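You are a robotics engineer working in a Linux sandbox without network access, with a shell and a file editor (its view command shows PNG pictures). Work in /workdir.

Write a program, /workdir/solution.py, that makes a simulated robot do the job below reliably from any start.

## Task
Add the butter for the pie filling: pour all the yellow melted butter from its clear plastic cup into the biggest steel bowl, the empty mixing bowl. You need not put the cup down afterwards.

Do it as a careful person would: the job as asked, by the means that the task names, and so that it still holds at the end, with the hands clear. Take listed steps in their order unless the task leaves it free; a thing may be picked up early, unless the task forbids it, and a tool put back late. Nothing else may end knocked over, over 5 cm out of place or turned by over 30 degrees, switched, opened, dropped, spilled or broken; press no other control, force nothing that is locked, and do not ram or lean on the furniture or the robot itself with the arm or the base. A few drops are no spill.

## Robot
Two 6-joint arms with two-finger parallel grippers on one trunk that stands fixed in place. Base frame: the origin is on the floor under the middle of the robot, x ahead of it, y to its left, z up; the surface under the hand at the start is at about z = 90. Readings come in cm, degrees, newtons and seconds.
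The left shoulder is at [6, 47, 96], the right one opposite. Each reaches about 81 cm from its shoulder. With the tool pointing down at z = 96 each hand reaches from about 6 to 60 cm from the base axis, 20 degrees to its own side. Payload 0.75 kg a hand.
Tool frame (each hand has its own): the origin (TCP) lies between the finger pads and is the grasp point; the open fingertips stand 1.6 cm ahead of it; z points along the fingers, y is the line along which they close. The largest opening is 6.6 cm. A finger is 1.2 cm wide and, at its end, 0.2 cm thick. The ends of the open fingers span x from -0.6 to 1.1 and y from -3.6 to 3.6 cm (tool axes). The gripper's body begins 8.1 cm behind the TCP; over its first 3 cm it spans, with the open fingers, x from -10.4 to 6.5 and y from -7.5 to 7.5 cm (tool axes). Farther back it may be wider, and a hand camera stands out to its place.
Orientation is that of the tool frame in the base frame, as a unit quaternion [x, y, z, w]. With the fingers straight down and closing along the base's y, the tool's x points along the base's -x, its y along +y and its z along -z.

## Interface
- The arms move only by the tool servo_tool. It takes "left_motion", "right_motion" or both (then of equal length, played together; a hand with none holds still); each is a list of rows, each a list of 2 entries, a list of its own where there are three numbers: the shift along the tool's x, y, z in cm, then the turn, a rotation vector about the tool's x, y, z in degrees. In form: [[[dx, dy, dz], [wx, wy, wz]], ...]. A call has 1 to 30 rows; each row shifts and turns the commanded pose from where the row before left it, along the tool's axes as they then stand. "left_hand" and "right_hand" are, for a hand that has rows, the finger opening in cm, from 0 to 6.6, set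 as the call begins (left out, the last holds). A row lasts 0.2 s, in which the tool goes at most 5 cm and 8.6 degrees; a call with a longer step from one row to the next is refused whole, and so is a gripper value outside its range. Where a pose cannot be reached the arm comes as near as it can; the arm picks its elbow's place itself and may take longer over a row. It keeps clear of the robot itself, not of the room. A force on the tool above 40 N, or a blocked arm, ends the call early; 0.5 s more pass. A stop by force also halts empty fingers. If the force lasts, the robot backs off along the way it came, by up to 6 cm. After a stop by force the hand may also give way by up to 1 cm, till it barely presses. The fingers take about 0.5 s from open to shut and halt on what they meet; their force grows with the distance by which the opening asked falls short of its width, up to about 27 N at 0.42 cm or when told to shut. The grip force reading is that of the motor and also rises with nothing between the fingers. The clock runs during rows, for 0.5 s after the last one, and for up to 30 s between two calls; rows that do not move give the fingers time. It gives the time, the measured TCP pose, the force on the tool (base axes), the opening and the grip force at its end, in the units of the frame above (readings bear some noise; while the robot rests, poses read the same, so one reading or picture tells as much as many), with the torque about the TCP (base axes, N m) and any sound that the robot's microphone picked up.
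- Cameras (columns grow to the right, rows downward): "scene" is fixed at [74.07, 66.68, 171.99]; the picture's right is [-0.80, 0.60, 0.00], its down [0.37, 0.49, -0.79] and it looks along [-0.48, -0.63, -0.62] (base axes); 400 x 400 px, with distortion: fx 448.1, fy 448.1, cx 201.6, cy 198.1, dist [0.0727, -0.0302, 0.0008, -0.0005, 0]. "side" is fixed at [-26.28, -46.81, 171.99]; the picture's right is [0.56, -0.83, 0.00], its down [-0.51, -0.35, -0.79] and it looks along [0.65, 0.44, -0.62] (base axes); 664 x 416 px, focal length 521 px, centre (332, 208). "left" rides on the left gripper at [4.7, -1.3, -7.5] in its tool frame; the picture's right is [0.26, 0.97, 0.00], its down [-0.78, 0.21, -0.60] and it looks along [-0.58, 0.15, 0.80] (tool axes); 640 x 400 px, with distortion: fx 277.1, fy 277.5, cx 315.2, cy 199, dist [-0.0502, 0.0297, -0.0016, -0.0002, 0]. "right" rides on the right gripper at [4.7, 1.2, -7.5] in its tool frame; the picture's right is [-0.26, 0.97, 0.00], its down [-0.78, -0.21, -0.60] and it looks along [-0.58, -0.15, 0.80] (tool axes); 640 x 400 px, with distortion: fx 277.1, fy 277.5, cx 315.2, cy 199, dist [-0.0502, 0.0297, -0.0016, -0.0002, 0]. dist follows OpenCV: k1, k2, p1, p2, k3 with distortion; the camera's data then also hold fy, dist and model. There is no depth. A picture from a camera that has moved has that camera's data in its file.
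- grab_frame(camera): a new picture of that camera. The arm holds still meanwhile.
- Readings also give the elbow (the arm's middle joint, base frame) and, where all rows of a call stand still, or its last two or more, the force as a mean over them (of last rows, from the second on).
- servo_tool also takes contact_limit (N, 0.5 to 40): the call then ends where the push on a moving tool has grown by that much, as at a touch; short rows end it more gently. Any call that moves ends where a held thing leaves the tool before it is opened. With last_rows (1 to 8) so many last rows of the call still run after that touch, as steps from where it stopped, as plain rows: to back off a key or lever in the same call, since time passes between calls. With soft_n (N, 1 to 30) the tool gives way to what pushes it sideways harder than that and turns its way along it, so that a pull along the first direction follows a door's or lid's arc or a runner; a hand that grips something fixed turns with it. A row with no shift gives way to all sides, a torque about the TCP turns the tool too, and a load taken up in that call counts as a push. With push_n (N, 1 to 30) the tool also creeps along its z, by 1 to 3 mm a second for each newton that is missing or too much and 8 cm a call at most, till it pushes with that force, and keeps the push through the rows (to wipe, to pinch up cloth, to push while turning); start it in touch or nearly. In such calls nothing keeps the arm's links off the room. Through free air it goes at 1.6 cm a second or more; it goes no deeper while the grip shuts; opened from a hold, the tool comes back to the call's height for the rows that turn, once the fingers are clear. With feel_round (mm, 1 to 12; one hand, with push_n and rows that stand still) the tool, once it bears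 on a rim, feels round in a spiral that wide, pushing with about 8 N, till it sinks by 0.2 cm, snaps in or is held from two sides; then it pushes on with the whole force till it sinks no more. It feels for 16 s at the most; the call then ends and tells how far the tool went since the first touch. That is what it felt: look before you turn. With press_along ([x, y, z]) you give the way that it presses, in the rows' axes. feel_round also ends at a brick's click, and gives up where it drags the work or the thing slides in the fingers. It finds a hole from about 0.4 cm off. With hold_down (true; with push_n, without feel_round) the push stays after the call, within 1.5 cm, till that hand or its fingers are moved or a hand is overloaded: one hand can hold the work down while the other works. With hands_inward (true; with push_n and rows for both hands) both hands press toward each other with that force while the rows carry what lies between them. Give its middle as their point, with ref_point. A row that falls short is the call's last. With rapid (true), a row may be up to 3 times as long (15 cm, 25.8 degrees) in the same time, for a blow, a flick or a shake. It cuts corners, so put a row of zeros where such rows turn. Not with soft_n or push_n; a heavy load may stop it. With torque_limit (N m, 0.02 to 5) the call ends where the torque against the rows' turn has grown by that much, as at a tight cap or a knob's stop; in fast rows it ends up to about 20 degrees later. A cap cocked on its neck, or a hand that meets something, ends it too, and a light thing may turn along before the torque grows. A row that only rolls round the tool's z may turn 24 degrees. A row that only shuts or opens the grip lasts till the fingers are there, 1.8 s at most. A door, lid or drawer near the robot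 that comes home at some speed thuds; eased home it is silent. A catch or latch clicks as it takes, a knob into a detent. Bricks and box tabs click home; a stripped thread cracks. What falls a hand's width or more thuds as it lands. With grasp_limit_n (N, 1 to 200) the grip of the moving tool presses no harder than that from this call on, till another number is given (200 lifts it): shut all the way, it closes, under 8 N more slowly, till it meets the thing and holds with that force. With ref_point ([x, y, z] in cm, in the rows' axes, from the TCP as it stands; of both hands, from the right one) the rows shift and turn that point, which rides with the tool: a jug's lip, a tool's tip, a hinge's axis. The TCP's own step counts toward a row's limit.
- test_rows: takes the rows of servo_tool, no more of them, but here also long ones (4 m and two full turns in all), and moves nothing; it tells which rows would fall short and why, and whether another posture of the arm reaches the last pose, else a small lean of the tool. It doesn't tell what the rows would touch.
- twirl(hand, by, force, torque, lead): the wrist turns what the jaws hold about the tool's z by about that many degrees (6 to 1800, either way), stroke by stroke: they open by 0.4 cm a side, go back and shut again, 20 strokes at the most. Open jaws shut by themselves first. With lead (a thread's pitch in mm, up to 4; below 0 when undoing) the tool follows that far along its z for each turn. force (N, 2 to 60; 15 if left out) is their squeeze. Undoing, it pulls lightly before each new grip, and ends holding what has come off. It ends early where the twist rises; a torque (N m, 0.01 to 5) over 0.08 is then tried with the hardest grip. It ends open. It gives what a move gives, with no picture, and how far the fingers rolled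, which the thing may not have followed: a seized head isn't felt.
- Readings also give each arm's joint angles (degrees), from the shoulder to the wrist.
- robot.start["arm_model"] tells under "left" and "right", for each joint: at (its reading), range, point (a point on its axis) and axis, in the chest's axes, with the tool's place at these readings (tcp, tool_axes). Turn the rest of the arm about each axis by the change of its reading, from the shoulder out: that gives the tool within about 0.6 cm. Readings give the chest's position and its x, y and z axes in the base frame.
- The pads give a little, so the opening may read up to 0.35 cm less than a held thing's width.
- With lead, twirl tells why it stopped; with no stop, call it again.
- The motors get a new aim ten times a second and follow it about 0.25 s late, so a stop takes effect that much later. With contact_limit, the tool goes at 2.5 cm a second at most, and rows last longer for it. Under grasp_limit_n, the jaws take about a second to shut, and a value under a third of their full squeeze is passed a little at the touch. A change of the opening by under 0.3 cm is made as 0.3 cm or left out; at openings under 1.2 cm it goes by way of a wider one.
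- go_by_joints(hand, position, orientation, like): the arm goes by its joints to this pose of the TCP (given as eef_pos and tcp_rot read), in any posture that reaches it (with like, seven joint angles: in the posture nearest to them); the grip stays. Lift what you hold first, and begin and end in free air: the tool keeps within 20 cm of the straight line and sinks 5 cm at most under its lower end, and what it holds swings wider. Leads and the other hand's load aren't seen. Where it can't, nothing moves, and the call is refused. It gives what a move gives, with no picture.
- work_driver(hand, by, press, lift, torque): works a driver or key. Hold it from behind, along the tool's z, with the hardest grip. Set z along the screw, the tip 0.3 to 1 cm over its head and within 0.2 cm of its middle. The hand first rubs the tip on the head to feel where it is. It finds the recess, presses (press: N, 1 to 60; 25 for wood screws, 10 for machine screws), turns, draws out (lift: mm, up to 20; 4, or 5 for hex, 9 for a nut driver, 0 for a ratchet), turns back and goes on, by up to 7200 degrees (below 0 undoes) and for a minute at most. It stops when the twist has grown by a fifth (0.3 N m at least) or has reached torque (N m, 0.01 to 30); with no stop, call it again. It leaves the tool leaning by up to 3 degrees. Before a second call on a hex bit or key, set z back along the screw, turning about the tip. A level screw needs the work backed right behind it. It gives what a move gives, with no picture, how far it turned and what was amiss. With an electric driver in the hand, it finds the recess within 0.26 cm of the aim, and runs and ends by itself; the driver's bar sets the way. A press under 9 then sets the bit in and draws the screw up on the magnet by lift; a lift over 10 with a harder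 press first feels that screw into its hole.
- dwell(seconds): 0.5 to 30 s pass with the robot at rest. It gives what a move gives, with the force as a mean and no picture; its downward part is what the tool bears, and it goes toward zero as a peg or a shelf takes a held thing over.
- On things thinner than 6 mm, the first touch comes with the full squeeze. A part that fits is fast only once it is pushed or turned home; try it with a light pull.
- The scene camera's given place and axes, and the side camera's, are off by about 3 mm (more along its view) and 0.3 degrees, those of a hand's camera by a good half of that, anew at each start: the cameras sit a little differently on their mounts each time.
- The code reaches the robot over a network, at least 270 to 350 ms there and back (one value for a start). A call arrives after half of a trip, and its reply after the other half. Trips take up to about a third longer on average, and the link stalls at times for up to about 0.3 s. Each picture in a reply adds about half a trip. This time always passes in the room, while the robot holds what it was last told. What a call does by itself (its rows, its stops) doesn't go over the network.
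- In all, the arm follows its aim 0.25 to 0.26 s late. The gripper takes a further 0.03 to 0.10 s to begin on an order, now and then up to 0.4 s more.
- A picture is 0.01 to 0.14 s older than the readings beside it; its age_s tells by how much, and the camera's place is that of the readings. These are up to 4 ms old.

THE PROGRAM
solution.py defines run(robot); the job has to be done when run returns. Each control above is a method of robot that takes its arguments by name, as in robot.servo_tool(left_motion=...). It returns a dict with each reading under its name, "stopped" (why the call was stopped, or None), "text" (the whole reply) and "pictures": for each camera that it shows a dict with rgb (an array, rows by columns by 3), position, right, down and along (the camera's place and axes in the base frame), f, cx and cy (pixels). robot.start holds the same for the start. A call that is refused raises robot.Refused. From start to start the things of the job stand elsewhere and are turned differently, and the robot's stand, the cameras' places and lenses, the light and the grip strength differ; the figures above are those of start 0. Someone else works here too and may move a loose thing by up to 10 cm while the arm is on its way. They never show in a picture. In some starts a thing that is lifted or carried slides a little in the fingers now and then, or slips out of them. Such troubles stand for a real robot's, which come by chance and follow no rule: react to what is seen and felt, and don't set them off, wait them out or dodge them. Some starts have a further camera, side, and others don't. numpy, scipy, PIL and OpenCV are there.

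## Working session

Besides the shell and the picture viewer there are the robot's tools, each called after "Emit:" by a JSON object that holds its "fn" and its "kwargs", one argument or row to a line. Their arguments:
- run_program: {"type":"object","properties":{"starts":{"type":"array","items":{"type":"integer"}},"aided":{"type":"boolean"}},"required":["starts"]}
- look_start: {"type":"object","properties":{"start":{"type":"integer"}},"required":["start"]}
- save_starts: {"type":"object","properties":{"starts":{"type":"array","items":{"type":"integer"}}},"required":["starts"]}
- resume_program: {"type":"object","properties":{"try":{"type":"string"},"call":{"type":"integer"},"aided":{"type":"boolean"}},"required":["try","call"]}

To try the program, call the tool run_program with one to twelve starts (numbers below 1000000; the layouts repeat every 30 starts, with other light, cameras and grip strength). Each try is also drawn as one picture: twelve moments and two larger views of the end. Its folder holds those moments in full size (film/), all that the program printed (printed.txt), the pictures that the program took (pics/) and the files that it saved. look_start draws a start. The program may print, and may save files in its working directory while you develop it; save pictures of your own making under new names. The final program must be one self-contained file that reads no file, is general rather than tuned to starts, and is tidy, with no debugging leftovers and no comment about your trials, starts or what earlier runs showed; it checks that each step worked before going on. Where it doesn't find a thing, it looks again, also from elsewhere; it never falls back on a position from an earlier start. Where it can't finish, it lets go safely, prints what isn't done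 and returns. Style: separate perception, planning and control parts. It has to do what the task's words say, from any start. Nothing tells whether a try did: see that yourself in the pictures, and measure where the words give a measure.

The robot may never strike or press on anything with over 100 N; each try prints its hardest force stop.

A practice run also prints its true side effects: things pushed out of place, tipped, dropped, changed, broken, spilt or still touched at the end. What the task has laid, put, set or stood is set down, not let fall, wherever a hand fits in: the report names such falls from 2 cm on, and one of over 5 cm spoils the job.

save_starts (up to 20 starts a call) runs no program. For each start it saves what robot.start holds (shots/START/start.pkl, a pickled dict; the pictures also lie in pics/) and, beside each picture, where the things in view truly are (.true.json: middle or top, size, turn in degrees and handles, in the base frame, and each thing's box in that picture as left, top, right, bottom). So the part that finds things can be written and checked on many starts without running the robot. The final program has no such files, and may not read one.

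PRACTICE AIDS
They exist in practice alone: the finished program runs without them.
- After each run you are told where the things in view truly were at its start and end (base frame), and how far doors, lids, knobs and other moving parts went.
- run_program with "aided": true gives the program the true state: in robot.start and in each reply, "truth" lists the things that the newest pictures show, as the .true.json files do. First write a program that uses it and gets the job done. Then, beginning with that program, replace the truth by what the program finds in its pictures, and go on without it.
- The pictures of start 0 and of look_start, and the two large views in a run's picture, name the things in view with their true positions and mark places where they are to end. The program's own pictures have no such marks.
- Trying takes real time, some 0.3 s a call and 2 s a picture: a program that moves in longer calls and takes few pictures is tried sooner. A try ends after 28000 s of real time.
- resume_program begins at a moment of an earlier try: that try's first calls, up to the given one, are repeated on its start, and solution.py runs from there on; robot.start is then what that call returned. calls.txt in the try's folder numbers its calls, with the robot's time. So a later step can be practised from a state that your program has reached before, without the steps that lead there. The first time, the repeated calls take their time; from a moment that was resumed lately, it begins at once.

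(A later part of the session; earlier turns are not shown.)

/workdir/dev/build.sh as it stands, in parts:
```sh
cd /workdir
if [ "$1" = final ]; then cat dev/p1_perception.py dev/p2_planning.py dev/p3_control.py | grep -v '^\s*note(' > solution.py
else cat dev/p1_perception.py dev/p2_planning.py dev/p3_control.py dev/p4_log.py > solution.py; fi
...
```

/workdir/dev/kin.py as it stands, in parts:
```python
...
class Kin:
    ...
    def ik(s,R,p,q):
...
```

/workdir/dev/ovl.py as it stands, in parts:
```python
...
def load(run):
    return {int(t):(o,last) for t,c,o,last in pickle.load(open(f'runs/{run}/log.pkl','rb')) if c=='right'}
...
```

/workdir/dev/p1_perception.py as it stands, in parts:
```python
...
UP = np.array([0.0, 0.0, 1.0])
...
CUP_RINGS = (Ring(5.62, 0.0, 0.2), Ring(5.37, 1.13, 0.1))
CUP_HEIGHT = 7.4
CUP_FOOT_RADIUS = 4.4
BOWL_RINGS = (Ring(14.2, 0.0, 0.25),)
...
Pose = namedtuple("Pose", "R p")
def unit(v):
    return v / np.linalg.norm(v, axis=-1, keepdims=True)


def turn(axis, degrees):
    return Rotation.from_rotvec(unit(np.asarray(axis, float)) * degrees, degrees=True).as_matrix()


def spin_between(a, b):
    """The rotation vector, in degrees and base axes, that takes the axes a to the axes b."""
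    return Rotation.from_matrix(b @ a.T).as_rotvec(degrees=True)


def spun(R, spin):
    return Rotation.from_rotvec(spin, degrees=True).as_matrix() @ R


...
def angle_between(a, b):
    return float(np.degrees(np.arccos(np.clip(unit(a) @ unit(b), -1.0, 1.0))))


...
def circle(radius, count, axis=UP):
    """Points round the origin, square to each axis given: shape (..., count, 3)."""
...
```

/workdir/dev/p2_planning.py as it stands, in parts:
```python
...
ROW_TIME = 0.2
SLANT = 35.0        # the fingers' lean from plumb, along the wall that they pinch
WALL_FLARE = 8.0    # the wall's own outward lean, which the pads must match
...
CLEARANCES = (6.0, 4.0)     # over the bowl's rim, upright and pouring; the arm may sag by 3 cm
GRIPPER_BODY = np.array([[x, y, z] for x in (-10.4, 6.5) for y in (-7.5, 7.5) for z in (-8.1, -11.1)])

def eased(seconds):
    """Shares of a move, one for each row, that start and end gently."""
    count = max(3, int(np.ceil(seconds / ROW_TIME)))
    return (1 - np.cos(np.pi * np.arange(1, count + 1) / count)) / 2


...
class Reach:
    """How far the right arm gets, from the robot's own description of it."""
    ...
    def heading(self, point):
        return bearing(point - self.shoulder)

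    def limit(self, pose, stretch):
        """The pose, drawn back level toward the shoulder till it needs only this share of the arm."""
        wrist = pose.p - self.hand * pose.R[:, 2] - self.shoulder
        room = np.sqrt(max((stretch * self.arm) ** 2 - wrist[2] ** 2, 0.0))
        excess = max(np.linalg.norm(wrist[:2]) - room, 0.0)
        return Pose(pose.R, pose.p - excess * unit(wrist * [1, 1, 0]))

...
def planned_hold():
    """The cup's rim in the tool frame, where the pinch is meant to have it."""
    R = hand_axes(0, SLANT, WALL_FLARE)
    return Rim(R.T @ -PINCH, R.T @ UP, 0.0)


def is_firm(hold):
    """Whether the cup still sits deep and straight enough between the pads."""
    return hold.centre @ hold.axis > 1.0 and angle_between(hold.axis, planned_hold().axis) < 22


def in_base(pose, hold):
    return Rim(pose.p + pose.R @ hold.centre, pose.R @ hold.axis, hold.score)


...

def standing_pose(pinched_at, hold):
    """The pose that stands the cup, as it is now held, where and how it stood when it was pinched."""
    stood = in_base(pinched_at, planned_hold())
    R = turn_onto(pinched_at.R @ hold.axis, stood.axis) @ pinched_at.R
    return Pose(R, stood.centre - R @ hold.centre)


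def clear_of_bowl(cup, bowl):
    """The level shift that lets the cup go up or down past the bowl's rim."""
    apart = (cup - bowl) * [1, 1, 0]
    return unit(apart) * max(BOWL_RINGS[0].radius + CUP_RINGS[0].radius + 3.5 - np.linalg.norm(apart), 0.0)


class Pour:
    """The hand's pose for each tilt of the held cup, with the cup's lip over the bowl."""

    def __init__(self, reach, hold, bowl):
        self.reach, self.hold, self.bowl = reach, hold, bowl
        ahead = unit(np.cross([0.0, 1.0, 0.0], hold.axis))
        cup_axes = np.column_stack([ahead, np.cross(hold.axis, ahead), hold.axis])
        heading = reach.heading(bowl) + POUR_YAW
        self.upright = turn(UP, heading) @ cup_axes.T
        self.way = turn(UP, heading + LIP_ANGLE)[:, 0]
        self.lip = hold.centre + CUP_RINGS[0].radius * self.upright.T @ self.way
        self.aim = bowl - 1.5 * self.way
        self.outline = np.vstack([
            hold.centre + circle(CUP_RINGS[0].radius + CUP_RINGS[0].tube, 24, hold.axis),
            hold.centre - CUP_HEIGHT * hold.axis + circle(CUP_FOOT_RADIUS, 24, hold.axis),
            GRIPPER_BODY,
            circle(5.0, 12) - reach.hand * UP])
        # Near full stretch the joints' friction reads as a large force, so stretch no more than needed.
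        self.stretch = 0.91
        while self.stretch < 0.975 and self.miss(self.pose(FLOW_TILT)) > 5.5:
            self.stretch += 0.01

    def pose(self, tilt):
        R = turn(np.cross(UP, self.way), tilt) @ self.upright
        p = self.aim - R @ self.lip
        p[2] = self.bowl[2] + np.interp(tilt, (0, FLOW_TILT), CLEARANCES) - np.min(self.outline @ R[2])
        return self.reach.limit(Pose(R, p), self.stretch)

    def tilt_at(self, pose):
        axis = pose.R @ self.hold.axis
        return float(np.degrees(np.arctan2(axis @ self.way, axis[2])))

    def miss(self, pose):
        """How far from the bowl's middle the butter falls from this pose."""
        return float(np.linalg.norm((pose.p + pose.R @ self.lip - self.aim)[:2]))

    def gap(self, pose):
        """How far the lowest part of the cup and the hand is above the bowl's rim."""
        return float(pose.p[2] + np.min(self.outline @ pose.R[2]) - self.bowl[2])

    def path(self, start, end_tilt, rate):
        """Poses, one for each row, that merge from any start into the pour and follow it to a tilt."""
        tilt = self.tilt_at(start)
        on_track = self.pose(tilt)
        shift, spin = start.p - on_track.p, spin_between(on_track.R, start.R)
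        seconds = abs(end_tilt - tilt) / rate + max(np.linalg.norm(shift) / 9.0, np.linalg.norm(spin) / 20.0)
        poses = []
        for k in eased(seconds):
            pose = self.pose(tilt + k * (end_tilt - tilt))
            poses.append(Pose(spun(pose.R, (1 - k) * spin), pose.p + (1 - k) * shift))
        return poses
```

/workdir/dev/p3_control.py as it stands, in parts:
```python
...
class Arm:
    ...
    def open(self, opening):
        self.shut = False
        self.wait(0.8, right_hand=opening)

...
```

View /workdir/pics/sheet.png

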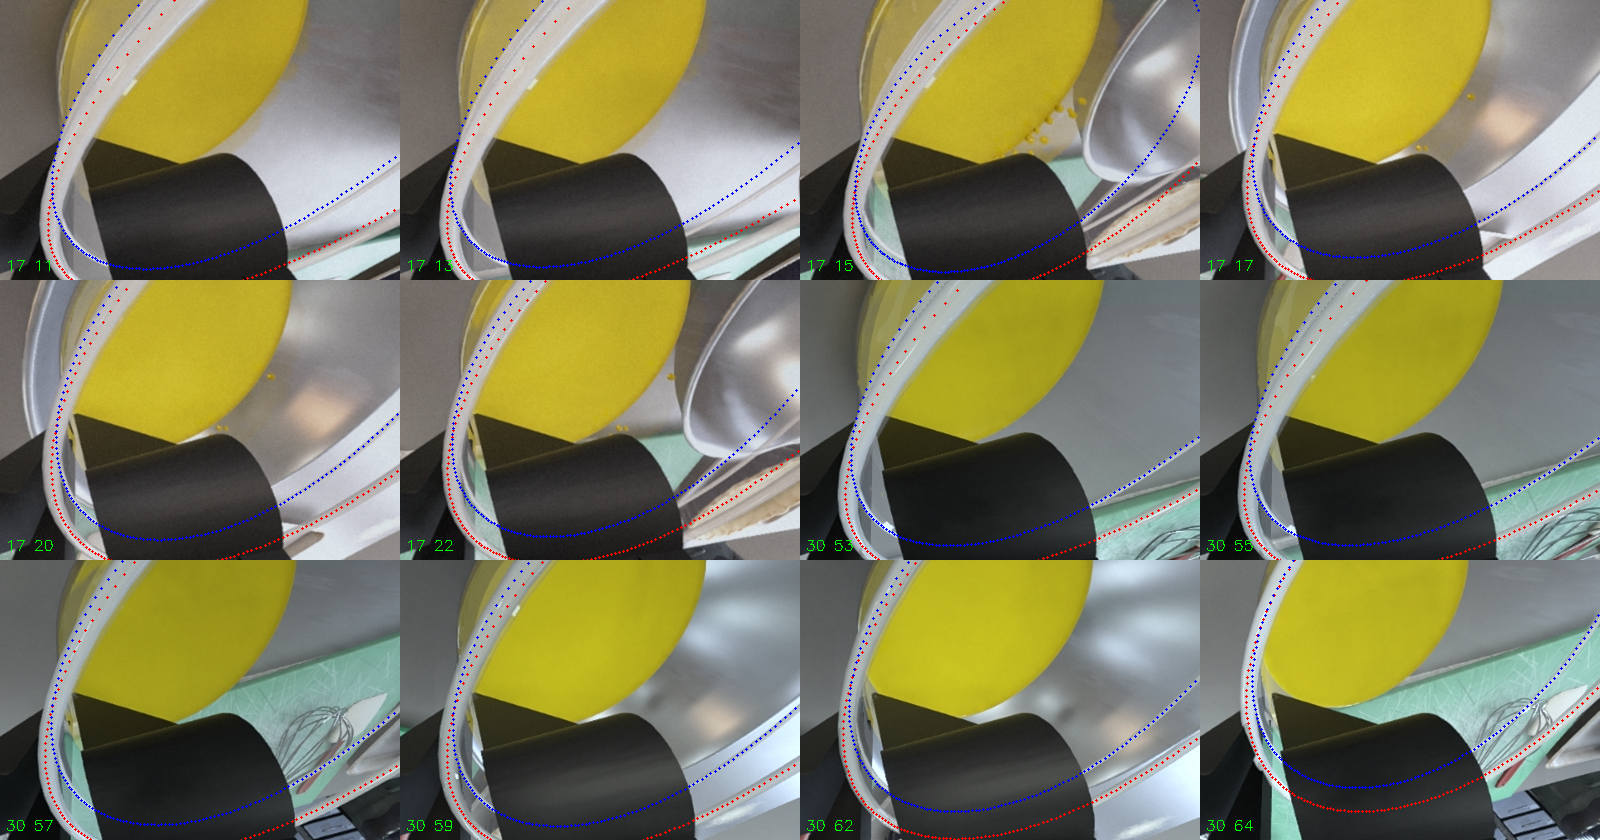

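```bash
cd /workdir && python - <<'EOF'
s=open('dev/p2_planning.py').read()
a=s.index("SLANT = 35.0"); b=s.index("GRIPPER_BODY = ")
s=s[:a]+'''SLANT = 15.0        # the fingers' lean from plumb; with much more, their edges jam in the curved wall
WALL_FLARE = 8.0    # the wall's own outward lean, which the pads must match
PINCH = np.array([0.5, -4.83, -3.0])    # the grasp point from the rim's middle: ahead, left, up
BRIM_TILT = 30.0    # the butter stays well inside the cup up to this tilt
FLOW_TILT = 50.0    # and starts to run beyond this one
EMPTY_TILT = 128.0
POUR_YAW = -20.0    # the hand's heading from the arm's, which keeps the wrist off its limits
# Where on the rim the butter leaves, to the left of the hand's heading. Tipping backward at first
# lengthens the reach; tipping more to the side later keeps the gripper out of the stream.
LIP_ANGLES = (165.0, 122.0)
CLEARANCES = (6.0, 4.0)     # from the bowl, upright and pouring; the arm may sag by 3 cm
'''+s[b:]
a=s.index("def is_firm("); b=s.index("def in_base(")
s=s[:a]+'''def slid_by(hold):
    """How far the cup has slid down between the pads."""
    return max(-PINCH[2] - hold.centre @ hold.axis, 0.0)


def is_firm(hold):
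    return slid_by(hold) < 1.9 and angle_between(hold.axis, planned_hold().axis) < 20


'''+s[b:]
a=s.index("def standing_pose("); b=s.index("def clear_of_bowl(")
s=s[:a]+s[b:]
a=s.index("class Pour:")
s=s[:a]+'''class Pour:
    """The hand's pose for each tilt of the held cup, with the cup's lip over the bowl."""

    def __init__(self, reach, hold, bowl):
        self.reach, self.hold, self.bowl = reach, hold, bowl
        self.heading = reach.heading(bowl) + POUR_YAW
        ahead = unit(np.cross([0.0, 1.0, 0.0], hold.axis))
        self.upright = turn(UP, self.heading) @ np.array([ahead, np.cross(hold.axis, ahead), hold.axis])
        self.outline = np.vstack([
            hold.centre + circle(CUP_RINGS[0].radius + CUP_RINGS[0].tube, 36, hold.axis),
            hold.centre - CUP_HEIGHT * hold.axis + circle(CUP_FOOT_RADIUS, 36, hold.axis),
            GRIPPER_BODY,
            circle(5.0, 12) - [0.0, 0.0, reach.hand]])
        # Near full stretch the joints' friction reads as a large force, so stretch no more than needed.
        self.stretch = 0.91
        while self.stretch < 0.975 and self.miss(self.pose(FLOW_TILT)) > 5.5:
            self.stretch += 0.01

    def tilt_at(self, pose):
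        return angle_between(pose.R @ self.hold.axis, UP)

    def miss(self, pose):
        """How far from the bowl's middle the butter falls from this tilted pose."""
        rim = in_base(pose, self.hold)
        lip = rim.centre + CUP_RINGS[0].radius * unit(rim.axis[2] * rim.axis - UP)
        return float(np.linalg.norm((lip + rim.axis - self.bowl)[:2]))

    def gap(self, pose):
        """How far the cup and the hand could sink before they come near the bowl."""
        points = pose.p + self.outline @ pose.R.T - self.bowl
        hollow = np.clip(BOWL_RINGS[0].radius - 3.0 - np.linalg.norm(points[:, :2], axis=1), 0.0, 3.0)
        return float(np.min(points[:, 2] + hollow))

    def pose(self, tilt):
        way = turn(UP, self.heading + np.interp(tilt, (FLOW_TILT, 110), LIP_ANGLES))[:, 0]
        R = turn(np.cross(UP, way), tilt) @ self.upright
        lip = self.hold.centre + CUP_RINGS[0].radius * self.upright.T @ way
        clearance = np.interp(tilt, (0, FLOW_TILT), CLEARANCES)
        wanted = self.bowl - way - R @ lip
        for _ in range(8):
            pose = self.reach.limit(Pose(R, wanted), self.stretch)
            wanted = wanted + (clearance - self.gap(pose)) * UP * 0.7
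        return pose

    def path(self, start, end_tilt, rate):
        """Poses, one for each row, that merge from any start into the pour and follow it to a tilt."""
        tilt = self.tilt_at(start)
        on_track = self.pose(tilt)
        shift, spin = start.p - on_track.p, spin_between(on_track.R, start.R)
        seconds = abs(end_tilt - tilt) / rate + max(np.linalg.norm(shift) / 9.0, np.linalg.norm(spin) / 20.0)
        poses = []
        for k in eased(seconds):
            pose = self.pose(tilt + k * (end_tilt - tilt))
            poses.append(Pose(spun(pose.R, (1 - k) * spin), pose.p + (1 - k) * shift))
        return poses
'''
open('dev/p2_planning.py','w').write(s)
EOF
cat > dev/test_plan2.py <<'EOF'
import sys,pickle,itertools; sys.path.insert(0,'dev')
exec(open('dev/p1_perception.py').read()+open('dev/p2_planning.py').read())
from kin import Kin
np.set_printoptions(precision=1,suppress=True,linewidth=250)
st=pickle.load(open('shots/0/start.pkl','rb')); k=Kin(st,'right'); reach=Reach(st)
for D in (48,57,62,68,72,78):
    bowl=np.r_[reach.shoulder[:2]+D*np.array([np.cos(1.),np.sin(1.)]),100.7]
    q=np.array([50,20,60,0,50,0.]); Q=[];M=[];Z=[];es=0;G=[];PP=[]
    P=Pour(reach,planned_hold(),bowl); P.stretch=min(P.stretch,.95)
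    for th in range(0,131,5):
        c=P.pose(th+.01); q,e=k.ik(c.R,c.p,q); Q.append(q); M.append(P.miss(c)); r=in_base(c,P.hold); Z.append(r.centre[2]-5.62*np.sin(np.radians(th))); es=max(es,e); G.append(P.gap(c)); PP.append(c.p)
    Q=np.array(Q); print(D,round(P.stretch,2),'miss30,40,50,55,60,75',np.array(M)[[6,8,10,11,12,15]],'z50,60,75,90,120',np.array(Z)[[10,12,15,18,24]],'min|j6|',abs(Q[:,4]).min().round(),'end',Q[-1].round(),'maxstep',abs(np.diff(Q,axis=0)).max().round(),'err',round(es,1),'gap',min(G).__round__(1),max(G).__round__(1))
    print('    step',np.linalg.norm(np.diff(PP,axis=0),axis=1))
    for a,b,rate in((128,0,24),(128,0,20),(85,128,14),(42,85,8.5)):
        ps=[P.pose(a)]+P.path(P.pose(a),b,rate); print('    rows',len(ps)-1,max(np.linalg.norm(x.p-y.p) for x,y in zip(ps,ps[1:])).round(1),max(np.linalg.norm(spin_between(x.R,y.R)) for x,y in zip(ps,ps[1:])).round(1),end='')
    print()
EOF
python dev/test_plan2.py
```

```text
48 0.91 miss30,40,50,55,60,75 [0.5 0.4 0.2 0.2 0.1 0. ] z50,60,75,90,120 [105.5 104.3 102.7 103.3 108.8] min|j6| 22.0 end [  80.   15.  104. -129.  101.   49.] maxstep 19.0 err 0.0 gap 4.0 6.0
    step [1.5 1.6 0.4 0.2 0.2 0.2 0.1 0.2 0.2 0.3 0.7 0.7 0.7 0.8 0.8 1.1 1.2 1.3 1.2 1.3 1.6 1.6 1.6 1.5 1.4 1.3]
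    rows 27 1.8 9.8    rows 33 1.5 8.0    rows 16 1.3 6.3    rows 26 0.5 3.3
57 0.91 miss30,40,50,55,60,75 [0.7 0.4 0.2 0.2 0.1 0. ] z50,60,75,90,120 [105.5 104.3 102.7 103.3 108.8] min|j6| 26.0 end [  76.   30.   81. -132.   92.   44.] maxstep 18.0 err 0.0 gap 4.0 6.0
    step [4.1 1.9 1.7 1.7 1.8 1.7 1.  0.2 0.2 0.3 0.7 0.7 0.7 0.8 0.8 1.1 1.2 1.3 1.2 1.3 1.6 1.6 1.6 1.5 1.4 1.3]
    rows 27 2.1 9.8    rows 33 1.8 8.0    rows 16 1.3 6.3    rows 26 0.5 3.3
62 0.91 miss30,40,50,55,60,75 [5.7 2.2 0.2 0.2 0.1 0. ] z50,60,75,90,120 [105.5 104.3 102.7 103.3 108.8] min|j6| 29.0 end [  74.   40.   64. -132.   86.   40.] maxstep 16.0 err 0.0 gap 4.0 6.0
    step [1.6 1.7 2.6 3.6 1.8 1.7 1.7 1.6 1.6 0.5 0.7 0.7 0.7 0.8 0.8 1.1 1.2 1.3 1.2 1.3 1.6 1.6 1.6 1.5 1.4 1.3]
    rows 27 3.7 9.8    rows 33 3.8 8.0    rows 16 1.3 6.3    rows 26 0.5 3.3
68 0.91 miss30,40,50,55,60,75 [12.7  8.2  4.8  3.6  2.6  0.6] z50,60,75,90,120 [105.5 104.3 102.5 104.2 108.8] min|j6| 32.0 end [  73.   41.   60. -132.   83.   40.] maxstep 12.0 err 0.0 gap 4.0 6.0
    step [1.6 1.7 1.8 1.8 1.8 2.8 3.3 1.6 1.6 1.5 0.7 0.5 0.3 0.4 0.6 1.2 1.5 2.  2.2 2.3 1.4 1.3 1.  1.3 1.4 1.4]
    rows 27 4.2 9.8    rows 33 3.8 8.0    rows 16 1.7 6.3    rows 26 0.5 3.3
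72 0.95 miss30,40,50,55,60,75 [14.5  9.5  6.2  5.   4.   2.3] z50,60,75,90,120 [105.5 104.3 103.4 105.9 108.8] min|j6| 35.0 end [  72.   48.   48. -132.   79.   36.] maxstep 11.0 err 0.0 gap 4.0 6.0
    step [1.6 1.7 1.7 1.8 1.8 1.9 3.5 2.2 1.5 1.4 0.7 0.5 0.3 0.3 1.2 1.6 1.8 2.  1.7 1.4 1.4 1.3 1.  1.3 1.4 1.4]
    rows 27 4.2 9.8    rows 33 3.9 8.0    rows 16 1.1 6.3    rows 26 0.6 3.3
78 0.95 miss30,40,50,55,60,75 [20.6 17.  12.8 11.4 10.4  9. ] z50,60,75,90,120 [106.9 105.3 105.5 106.3 108.8] min|j6| 36.0 end [  70.   48.   48. -132.   78.   37.] maxstep 11.0 err 0.0 gap 4.0 6.0
    step [1.6 1.7 1.7 1.8 1.8 1.8 1.7 1.7 1.8 2.6 0.8 0.5 0.5 1.1 1.1 1.1 1.2 1.3 1.3 1.3 1.3 1.3 1.  1.3 1.4 1.4]
    rows 27 2.9 9.8    rows 33 2.7 8.0    rows 16 1.1 6.3    rows 26 1.1 3.3
```

```bash
cd /workdir && cat dev/p1_perception.py
```

```text
"""Pour the melted butter from its plastic cup into the big steel mixing bowl.

The cup is wider than the gripper opens, so the right hand pinches its wall,
carries it over the bowl and rolls it about its lip. Units: cm, degrees, N, s.
"""
from collections import namedtuple
from contextlib import suppress

import cv2
import numpy as np
from scipy.spatial.transform import Rotation

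UP = np.array([0.0, 0.0, 1.0])
TABLE_Z = 90.0

# A round thing is seen by its bright rings: radius, depth under the rim, half thickness.
Ring = namedtuple("Ring", "radius depth tube")
CUP_RINGS = (Ring(5.62, 0.0, 0.2), Ring(5.37, 1.13, 0.1))
CUP_HEIGHT = 7.4
CUP_FOOT_RADIUS = 4.4
BOWL_RINGS = (Ring(14.2, 0.0, 0.25),)
BOWL_HEIGHT = 10.7

# Middle of a rim, the direction in which it opens, and how well the picture bears it out.
Rim = namedtuple("Rim", "centre axis score")
Pose = namedtuple("Pose", "R p")


def unit(v):
    return v / np.linalg.norm(v, axis=-1, keepdims=True)


def turn(axis, degrees):
    return Rotation.from_rotvec(unit(np.asarray(axis, float)) * degrees, degrees=True).as_matrix()


def spin_between(a, b):
    """The rotation vector, in degrees and base axes, that takes the axes a to the axes b."""
    return Rotation.from_matrix(b @ a.T).as_rotvec(degrees=True)


def spun(R, spin):
    return Rotation.from_rotvec(spin, degrees=True).as_matrix() @ R


def turn_onto(a, b):
    """The shortest rotation that takes direction a to direction b."""
    return Rotation.align_vectors([b], [a])[0].as_matrix()


def angle_between(a, b):
    return float(np.degrees(np.arccos(np.clip(unit(a) @ unit(b), -1.0, 1.0))))


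def bearing(v):
    return float(np.degrees(np.arctan2(v[1], v[0])))


def circle(radius, count, axis=UP):
    """Points round the origin, square to each axis given: shape (..., count, 3)."""
    helper = np.eye(3)[np.argmin(np.abs(np.reshape(axis, (-1, 3))[0]))]
    u = unit(np.cross(helper, axis))[..., None, :]
    v = np.cross(np.asarray(axis)[..., None, :], u)
    a = np.arange(count)[:, None] * 2 * np.pi / count
    return radius * (np.cos(a) * u + np.sin(a) * v)


# --------------------------------------------------------------------------- perception

class View:
    """One picture with its camera model, and maps of what is white and what is yellow in it."""

    def __init__(self, picture):
        rgb = cv2.GaussianBlur(np.asarray(picture["rgb"], np.float32), (0, 0), 0.7)
        self.size = np.array(rgb.shape[1::-1])
        self.position = np.array(picture["position"], float)
        axes = np.array([picture["right"], picture["down"], picture["along"]], float)
        self.axes = Rotation.from_matrix(axes.T).as_matrix()
        self.focal = np.array([picture["f"], picture.get("fy", picture["f"])], float)
        self.middle = np.array([picture["cx"], picture["cy"]], float)
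        self.dist = np.array(picture.get("dist", np.zeros(5)), float)
        red, green, blue = rgb[..., 0], rgb[..., 1], rgb[..., 2]
        self.white = rgb.min(axis=2)
        chroma = np.minimum(red, green) - blue
        self.yellow = ((chroma > 25) & (chroma > 0.2 * red)
                       & (np.abs(red - green) < 0.7 * chroma)).astype(np.float32)

    def project(self, points):
        """Pixels and depths of base-frame points, and whether each lies in the picture."""
        q = (points - self.position) @ self.axes
        depth = np.maximum(q[..., 2], 1e-3)
        x, y = np.clip(q[..., 0] / depth, -3, 3), np.clip(q[..., 1] / depth, -3, 3)
        k1, k2, p1, p2, k3 = self.dist
        r2 = np.minimum(x * x + y * y, 2.0)
        gain = 1 + r2 * (k1 + r2 * (k2 + r2 * k3))
        pixels = np.stack([x * gain + 2 * p1 * x * y + p2 * (r2 + 2 * x * x),
                           y * gain + 2 * p2 * x * y + p1 * (r2 + 2 * y * y)], axis=-1)
        pixels = pixels * self.focal + self.middle
        inside = (q[..., 2] > 1) & np.all((pixels >= 0) & (pixels <= self.size - 1), axis=-1)
        return pixels, depth, inside

    @staticmethod
    def sample(image, pixels):
        grid = pixels.astype(np.float32).reshape(-1, pixels.shape[-2], 2)
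        values = cv2.remap(image, grid, None, cv2.INTER_LINEAR, borderMode=cv2.BORDER_REPLICATE)
        return values.reshape(pixels.shape[:-1])

    def ring_score(self, rings, centres, axes=UP, count=64, dark_weight=0.0):
        """For each placing of a thing: how much its rings stand out as lines, 0 to 1."""
        total = 0.0
        for ring in rings:
            points = (centres - ring.depth * axes)[:, None, :] + circle(ring.radius, count, axes)
            pixels, depth, inside = self.project(points)
            along = np.roll(pixels, -1, axis=1) - np.roll(pixels, 1, axis=1)
            across = unit(along[..., ::-1] * [1, -1] + 1e-9)
            half = (ring.tube * self.focal[0] / depth)[..., None]
            core, flank = 0.5 * half * across, (1.2 * half + 1.4) * across
            edges = np.array([self.sample(self.white, pixels + side * core)
                              - self.sample(self.white, pixels + side * flank) for side in (1, -1)])
            bright, dark = np.clip(edges / 25, 0, 1), np.clip(-edges / 25, 0, 1)
            line = np.sqrt(bright[0] * bright[1]) + dark_weight * np.sqrt(dark[0] * dark[1])
            total = total + ring.tube * np.mean(inside * line, axis=1)
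        return total / sum(ring.tube for ring in rings)

    def yellow_share(self, centres, radius):
        """For each level disc: the share of it that looks yellow."""
        disc = np.vstack([circle(radius, 12), circle(radius / 2, 6)])
        pixels, _, inside = self.project(centres[:, None, :] + disc)
        return np.mean(inside * self.sample(self.yellow, pixels), axis=1)


def level_grid(middle, half_span, step, z):
    xs, ys = (np.arange(-h, h + step / 2, step) + m for m, h in zip(middle, half_span))
    return np.stack(np.meshgrid(xs, ys, [z]), axis=-1).reshape(-1, 3)


def in_batches(rate, centres):
    return np.concatenate([rate(centres[i:i + 4000]) for i in range(0, len(centres), 4000)])


def best_upright(view, rings, centres):
    """The best of these places for a thing that stands upright, refined."""
    if len(centres) == 0:
        return Rim(None, UP, 0.0)
    scores = in_batches(lambda some: view.ring_score(rings, some, count=40), centres)
    fine = np.vstack([level_grid(c[:2], (0.4, 0.4), 0.1, c[2]) for c in centres[np.argsort(scores)[-8:]]])
    scores = view.ring_score(rings, fine, count=120)
    return Rim(fine[np.argmax(scores)], UP, float(scores.max()))


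def butter_in_cup(view, rim_centres):
    """How yellow the floor of a cup that stands under each rim looks, 0 to 1."""
    return view.yellow_share(rim_centres - (CUP_HEIGHT - 1.2) * UP, 3.0)


def butter_in_bowl(view, rim_centre):
    """How yellow the bowl's floor looks, 0 to 1."""
    return float(view.yellow_share(rim_centre[None] - (BOWL_HEIGHT - 1.5) * UP, 3.0)[0])


def spot_cup(view, area):
    """The upright cup with butter in it, among the places (x, y) of the area."""
    centres = np.c_[area, np.full(len(area), TABLE_Z + CUP_HEIGHT)]
    buttery = in_batches(lambda some: butter_in_cup(view, some), centres)
    return best_upright(view, CUP_RINGS[:1], centres[buttery > 0.15])


def spot_bowl(view, area):
    """The mixing bowl, told from all other bowls by its width."""
    return best_upright(view, BOWL_RINGS, np.c_[area, np.full(len(area), TABLE_Z + BOWL_HEIGHT)])


def locate(spot, views, area):
    """The middle of a thing's rim where the views agree on it, or None."""
    rims = sorted((spot(view, area) for view in views), key=lambda rim: -rim.score)
    note("spot", spot.__name__, [(r.centre, round(r.score, 2)) for r in rims])
    rims = [rim for rim in rims if rim.score > 0.35]
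    if not rims:
        return None
    rims = [rim for rim in rims if np.linalg.norm(rim.centre - rims[0].centre) < 3]
    return np.average([rim.centre for rim in rims], axis=0, weights=[rim.score for rim in rims])


def fit_cup(view, guess, shifts, tips):
    """The cup's rim from one near picture, sought along these shifts and tips of a guess."""
    rng = np.random.default_rng(0)

    def placings(x):
        return guess.centre + x[:, :3] @ shifts, unit(guess.axis + x[:, 3:] @ tips)

    def score(x, count):
        return view.ring_score(CUP_RINGS, *placings(x), count=count, dark_weight=0.8)

    def merit(x, count):
        return score(x, count) - 0.004 * np.sum(x * x, axis=1)

    x = rng.normal(0, 0.5, (6000, 5))
    x = x[np.argsort(merit(x, 48))[-48:]]
    for spread, keep in ((0.2, 48), (0.15, 32), (0.1, 24), (0.1, 12), (0.06, 6), (0.04, 3), (0.025, 2), (0.015, 1)):
        steps = rng.normal(0, spread, (len(x), max(40, 600 // len(x)), 5))
        steps[:, 0] = 0
        tries = x[:, None, :] + steps
        merits = merit(tries.reshape(-1, 5), 96).reshape(len(x), -1)
        x = tries[np.arange(len(x)), merits.argmax(axis=1)][np.argsort(merits.max(axis=1))[-keep:]]
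    centres, axes = placings(x)
    return Rim(centres[0], axes[0], float(score(x, 120)[0]))


def fit_standing_cup(view, guess, shift, tip):
    """The rim within about this shift and tip of the guess, whichever way."""
    return fit_cup(view, guess, shift * np.eye(3), circle(np.tan(np.radians(tip)), 4, guess.axis)[:2])


def fit_pinched_cup(view, guess, closing):
    """The rim of a cup that can slide and swing between the pads, but hardly along their closing line."""
    along = unit(np.cross(closing, guess.axis))
    return fit_cup(view, guess, np.array([1.5 * along, 1.5 * guess.axis, 0.4 * closing]),
                   np.array([0.35 * along, 0.1 * closing]))
```

```bash
cd /workdir && cat dev/p2_planning.py
```

```text
# --------------------------------------------------------------------------- planning

ROW_TIME = 0.2
SLANT = 15.0        # the fingers' lean from plumb; with much more, their edges jam in the curved wall
WALL_FLARE = 8.0    # the wall's own outward lean, which the pads must match
PINCH = np.array([0.5, -4.83, -3.0])    # the grasp point from the rim's middle: ahead, left, up
BRIM_TILT = 30.0    # the butter stays well inside the cup up to this tilt
FLOW_TILT = 50.0    # and starts to run beyond this one
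EMPTY_TILT = 128.0
POUR_YAW = -20.0    # the hand's heading from the arm's, which keeps the wrist off its limits
# Where on the rim the butter leaves, to the left of the hand's heading. Tipping backward at first
# lengthens the reach; tipping more to the side later keeps the gripper out of the stream.
LIP_ANGLES = (165.0, 122.0)
CLEARANCES = (6.0, 4.0)     # from the bowl, upright and pouring; the arm may sag by 3 cm
GRIPPER_BODY = np.array([[x, y, z] for x in (-10.4, 6.5) for y in (-7.5, 7.5) for z in (-8.1, -11.1)])


def eased(seconds):
    """Shares of a move, one for each row, that start and end gently."""
    count = max(3, int(np.ceil(seconds / ROW_TIME)))
    return (1 - np.cos(np.pi * np.arange(1, count + 1) / count)) / 2


def line(start, goal, speed, turn_rate):
    """Poses, one for each row, straight from start to goal at these mean rates."""
    shift, spin = goal.p - start.p, spin_between(start.R, goal.R)
    seconds = max(np.linalg.norm(shift) / speed, np.linalg.norm(spin) / turn_rate)
    return [Pose(spun(start.R, k * spin), start.p + k * shift) for k in eased(seconds)]


class Reach:
    """How far the right arm gets, from the robot's own description of it."""

    def __init__(self, start):
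        model = start["arm_model"]["right"]
        shoulder, elbow, wrist = (np.array(model["point"][i], float) for i in (1, 3, 5))
        self.shoulder = np.array(start["chest position"]) + shoulder @ np.array(start["chest axes"])
        self.arm = float(np.linalg.norm(elbow - shoulder) + np.linalg.norm(wrist - elbow))
        self.hand = float(np.linalg.norm(np.array(model["tcp"]) - wrist))

    def heading(self, point):
        return bearing(point - self.shoulder)

    def limit(self, pose, stretch):
        """The pose, drawn back level toward the shoulder till it needs only this share of the arm."""
        wrist = pose.p - self.hand * pose.R[:, 2] - self.shoulder
        room = np.sqrt(max((stretch * self.arm) ** 2 - wrist[2] ** 2, 0.0))
        excess = max(np.linalg.norm(wrist[:2]) - room, 0.0)
        return Pose(pose.R, pose.p - excess * unit(wrist * [1, 1, 0]))

    def area(self):
        """The places (x, y) on the table that are worth searching."""
        places = level_grid((50, -10), (35, 65), 0.5, 0)[:, :2]
        return places[np.linalg.norm(places - self.shoulder[:2], axis=1) < self.arm + self.hand + 6]


def hand_axes(heading, slant, flare=0.0):
    """Fingers down, slanted toward the heading, with the hand leaning to its right by flare."""
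    return turn(UP, heading) @ turn([1, 0, 0], flare) @ turn([0, 1, 0], -slant) @ np.diag([-1.0, 1.0, -1.0])


def vantage_poses(reach):
    """Poses from which the hand camera sees the table, part by part."""
    return [Pose(hand_axes(heading, -5.0), reach.shoulder + turn(UP, heading) @ [out, 0.0, 22.0])
            for heading, out in ((0, 22), (35, 22), (60, 36), (75, 22), (-30, 22))]


def pinch_pose(reach, centre, back=0.0):
    """The hand astride the right wall of the cup whose rim has this middle, or drawn back from there."""
    heading = reach.heading(centre) - 8
    R = hand_axes(heading, SLANT, WALL_FLARE)
    return Pose(R, centre + turn(UP, heading) @ PINCH - back * R[:, 2])


def look_pose(reach, centre):
    """The hand where its camera sees the cup's whole rim past the open fingers."""
    R = hand_axes(reach.heading(centre) - 8, 35.0, WALL_FLARE)
    return Pose(R, centre - 12.5 * R[:, 2])


def planned_hold():
    """The cup's rim in the tool frame, where the pinch is meant to have it."""
    R = hand_axes(0, SLANT, WALL_FLARE)
    return Rim(R.T @ -PINCH, R.T @ UP, 0.0)


def slid_by(hold):
    """How far the cup has slid down between the pads."""
    return max(-PINCH[2] - hold.centre @ hold.axis, 0.0)


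def is_firm(hold):
    return slid_by(hold) < 1.9 and angle_between(hold.axis, planned_hold().axis) < 20


def in_base(pose, hold):
    return Rim(pose.p + pose.R @ hold.centre, pose.R @ hold.axis, hold.score)


def in_tool(pose, rim):
    return Rim(pose.R.T @ (rim.centre - pose.p), pose.R.T @ rim.axis, rim.score)


def clear_of_bowl(cup, bowl):
    """The level shift that lets the cup go up or down past the bowl's rim."""
    apart = (cup - bowl) * [1, 1, 0]
    return unit(apart) * max(BOWL_RINGS[0].radius + CUP_RINGS[0].radius + 3.5 - np.linalg.norm(apart), 0.0)


class Pour:
    """The hand's pose for each tilt of the held cup, with the cup's lip over the bowl."""

    def __init__(self, reach, hold, bowl):
        self.reach, self.hold, self.bowl = reach, hold, bowl
        self.heading = reach.heading(bowl) + POUR_YAW
        ahead = unit(np.cross([0.0, 1.0, 0.0], hold.axis))
        self.upright = turn(UP, self.heading) @ np.array([ahead, np.cross(hold.axis, ahead), hold.axis])
        self.outline = np.vstack([
            hold.centre + circle(CUP_RINGS[0].radius + CUP_RINGS[0].tube, 36, hold.axis),
            hold.centre - CUP_HEIGHT * hold.axis + circle(CUP_FOOT_RADIUS, 36, hold.axis),
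            GRIPPER_BODY,
            circle(5.0, 12) - [0.0, 0.0, reach.hand]])
        # Near full stretch the joints' friction reads as a large force, so stretch no more than needed.
        self.stretch = 0.91
        while self.stretch < 0.975 and self.miss(self.pose(FLOW_TILT)) > 5.5:
            self.stretch += 0.01

    def tilt_at(self, pose):
        return angle_between(pose.R @ self.hold.axis, UP)

    def miss(self, pose):
        """How far from the bowl's middle the butter falls from this tilted pose."""
        rim = in_base(pose, self.hold)
        lip = rim.centre + CUP_RINGS[0].radius * unit(rim.axis[2] * rim.axis - UP)
        return float(np.linalg.norm((lip + rim.axis - self.bowl)[:2]))

    def gap(self, pose):
        """How far the cup and the hand could sink before they come near the bowl."""
        points = pose.p + self.outline @ pose.R.T - self.bowl
        hollow = np.clip(BOWL_RINGS[0].radius - 3.0 - np.linalg.norm(points[:, :2], axis=1), 0.0, 3.0)
        return float(np.min(points[:, 2] + hollow))

    def pose(self, tilt):
        way = turn(UP, self.heading + np.interp(tilt, (FLOW_TILT, 110), LIP_ANGLES))[:, 0]
        R = turn(np.cross(UP, way), tilt) @ self.upright
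        lip = self.hold.centre + CUP_RINGS[0].radius * self.upright.T @ way
        clearance = np.interp(tilt, (0, FLOW_TILT), CLEARANCES)
        wanted = self.bowl - way - R @ lip
        for _ in range(8):
            pose = self.reach.limit(Pose(R, wanted), self.stretch)
            wanted = wanted + (clearance - self.gap(pose)) * UP * 0.7
        return pose

    def path(self, start, end_tilt, rate):
        """Poses, one for each row, that merge from any start into the pour and follow it to a tilt."""
        tilt = self.tilt_at(start)
        on_track = self.pose(tilt)
        shift, spin = start.p - on_track.p, spin_between(on_track.R, start.R)
        seconds = abs(end_tilt - tilt) / rate + max(np.linalg.norm(shift) / 9.0, np.linalg.norm(spin) / 20.0)
        poses = []
        for k in eased(seconds):
            pose = self.pose(tilt + k * (end_tilt - tilt))
            poses.append(Pose(spun(pose.R, (1 - k) * spin), pose.p + (1 - k) * shift))
        return poses
```

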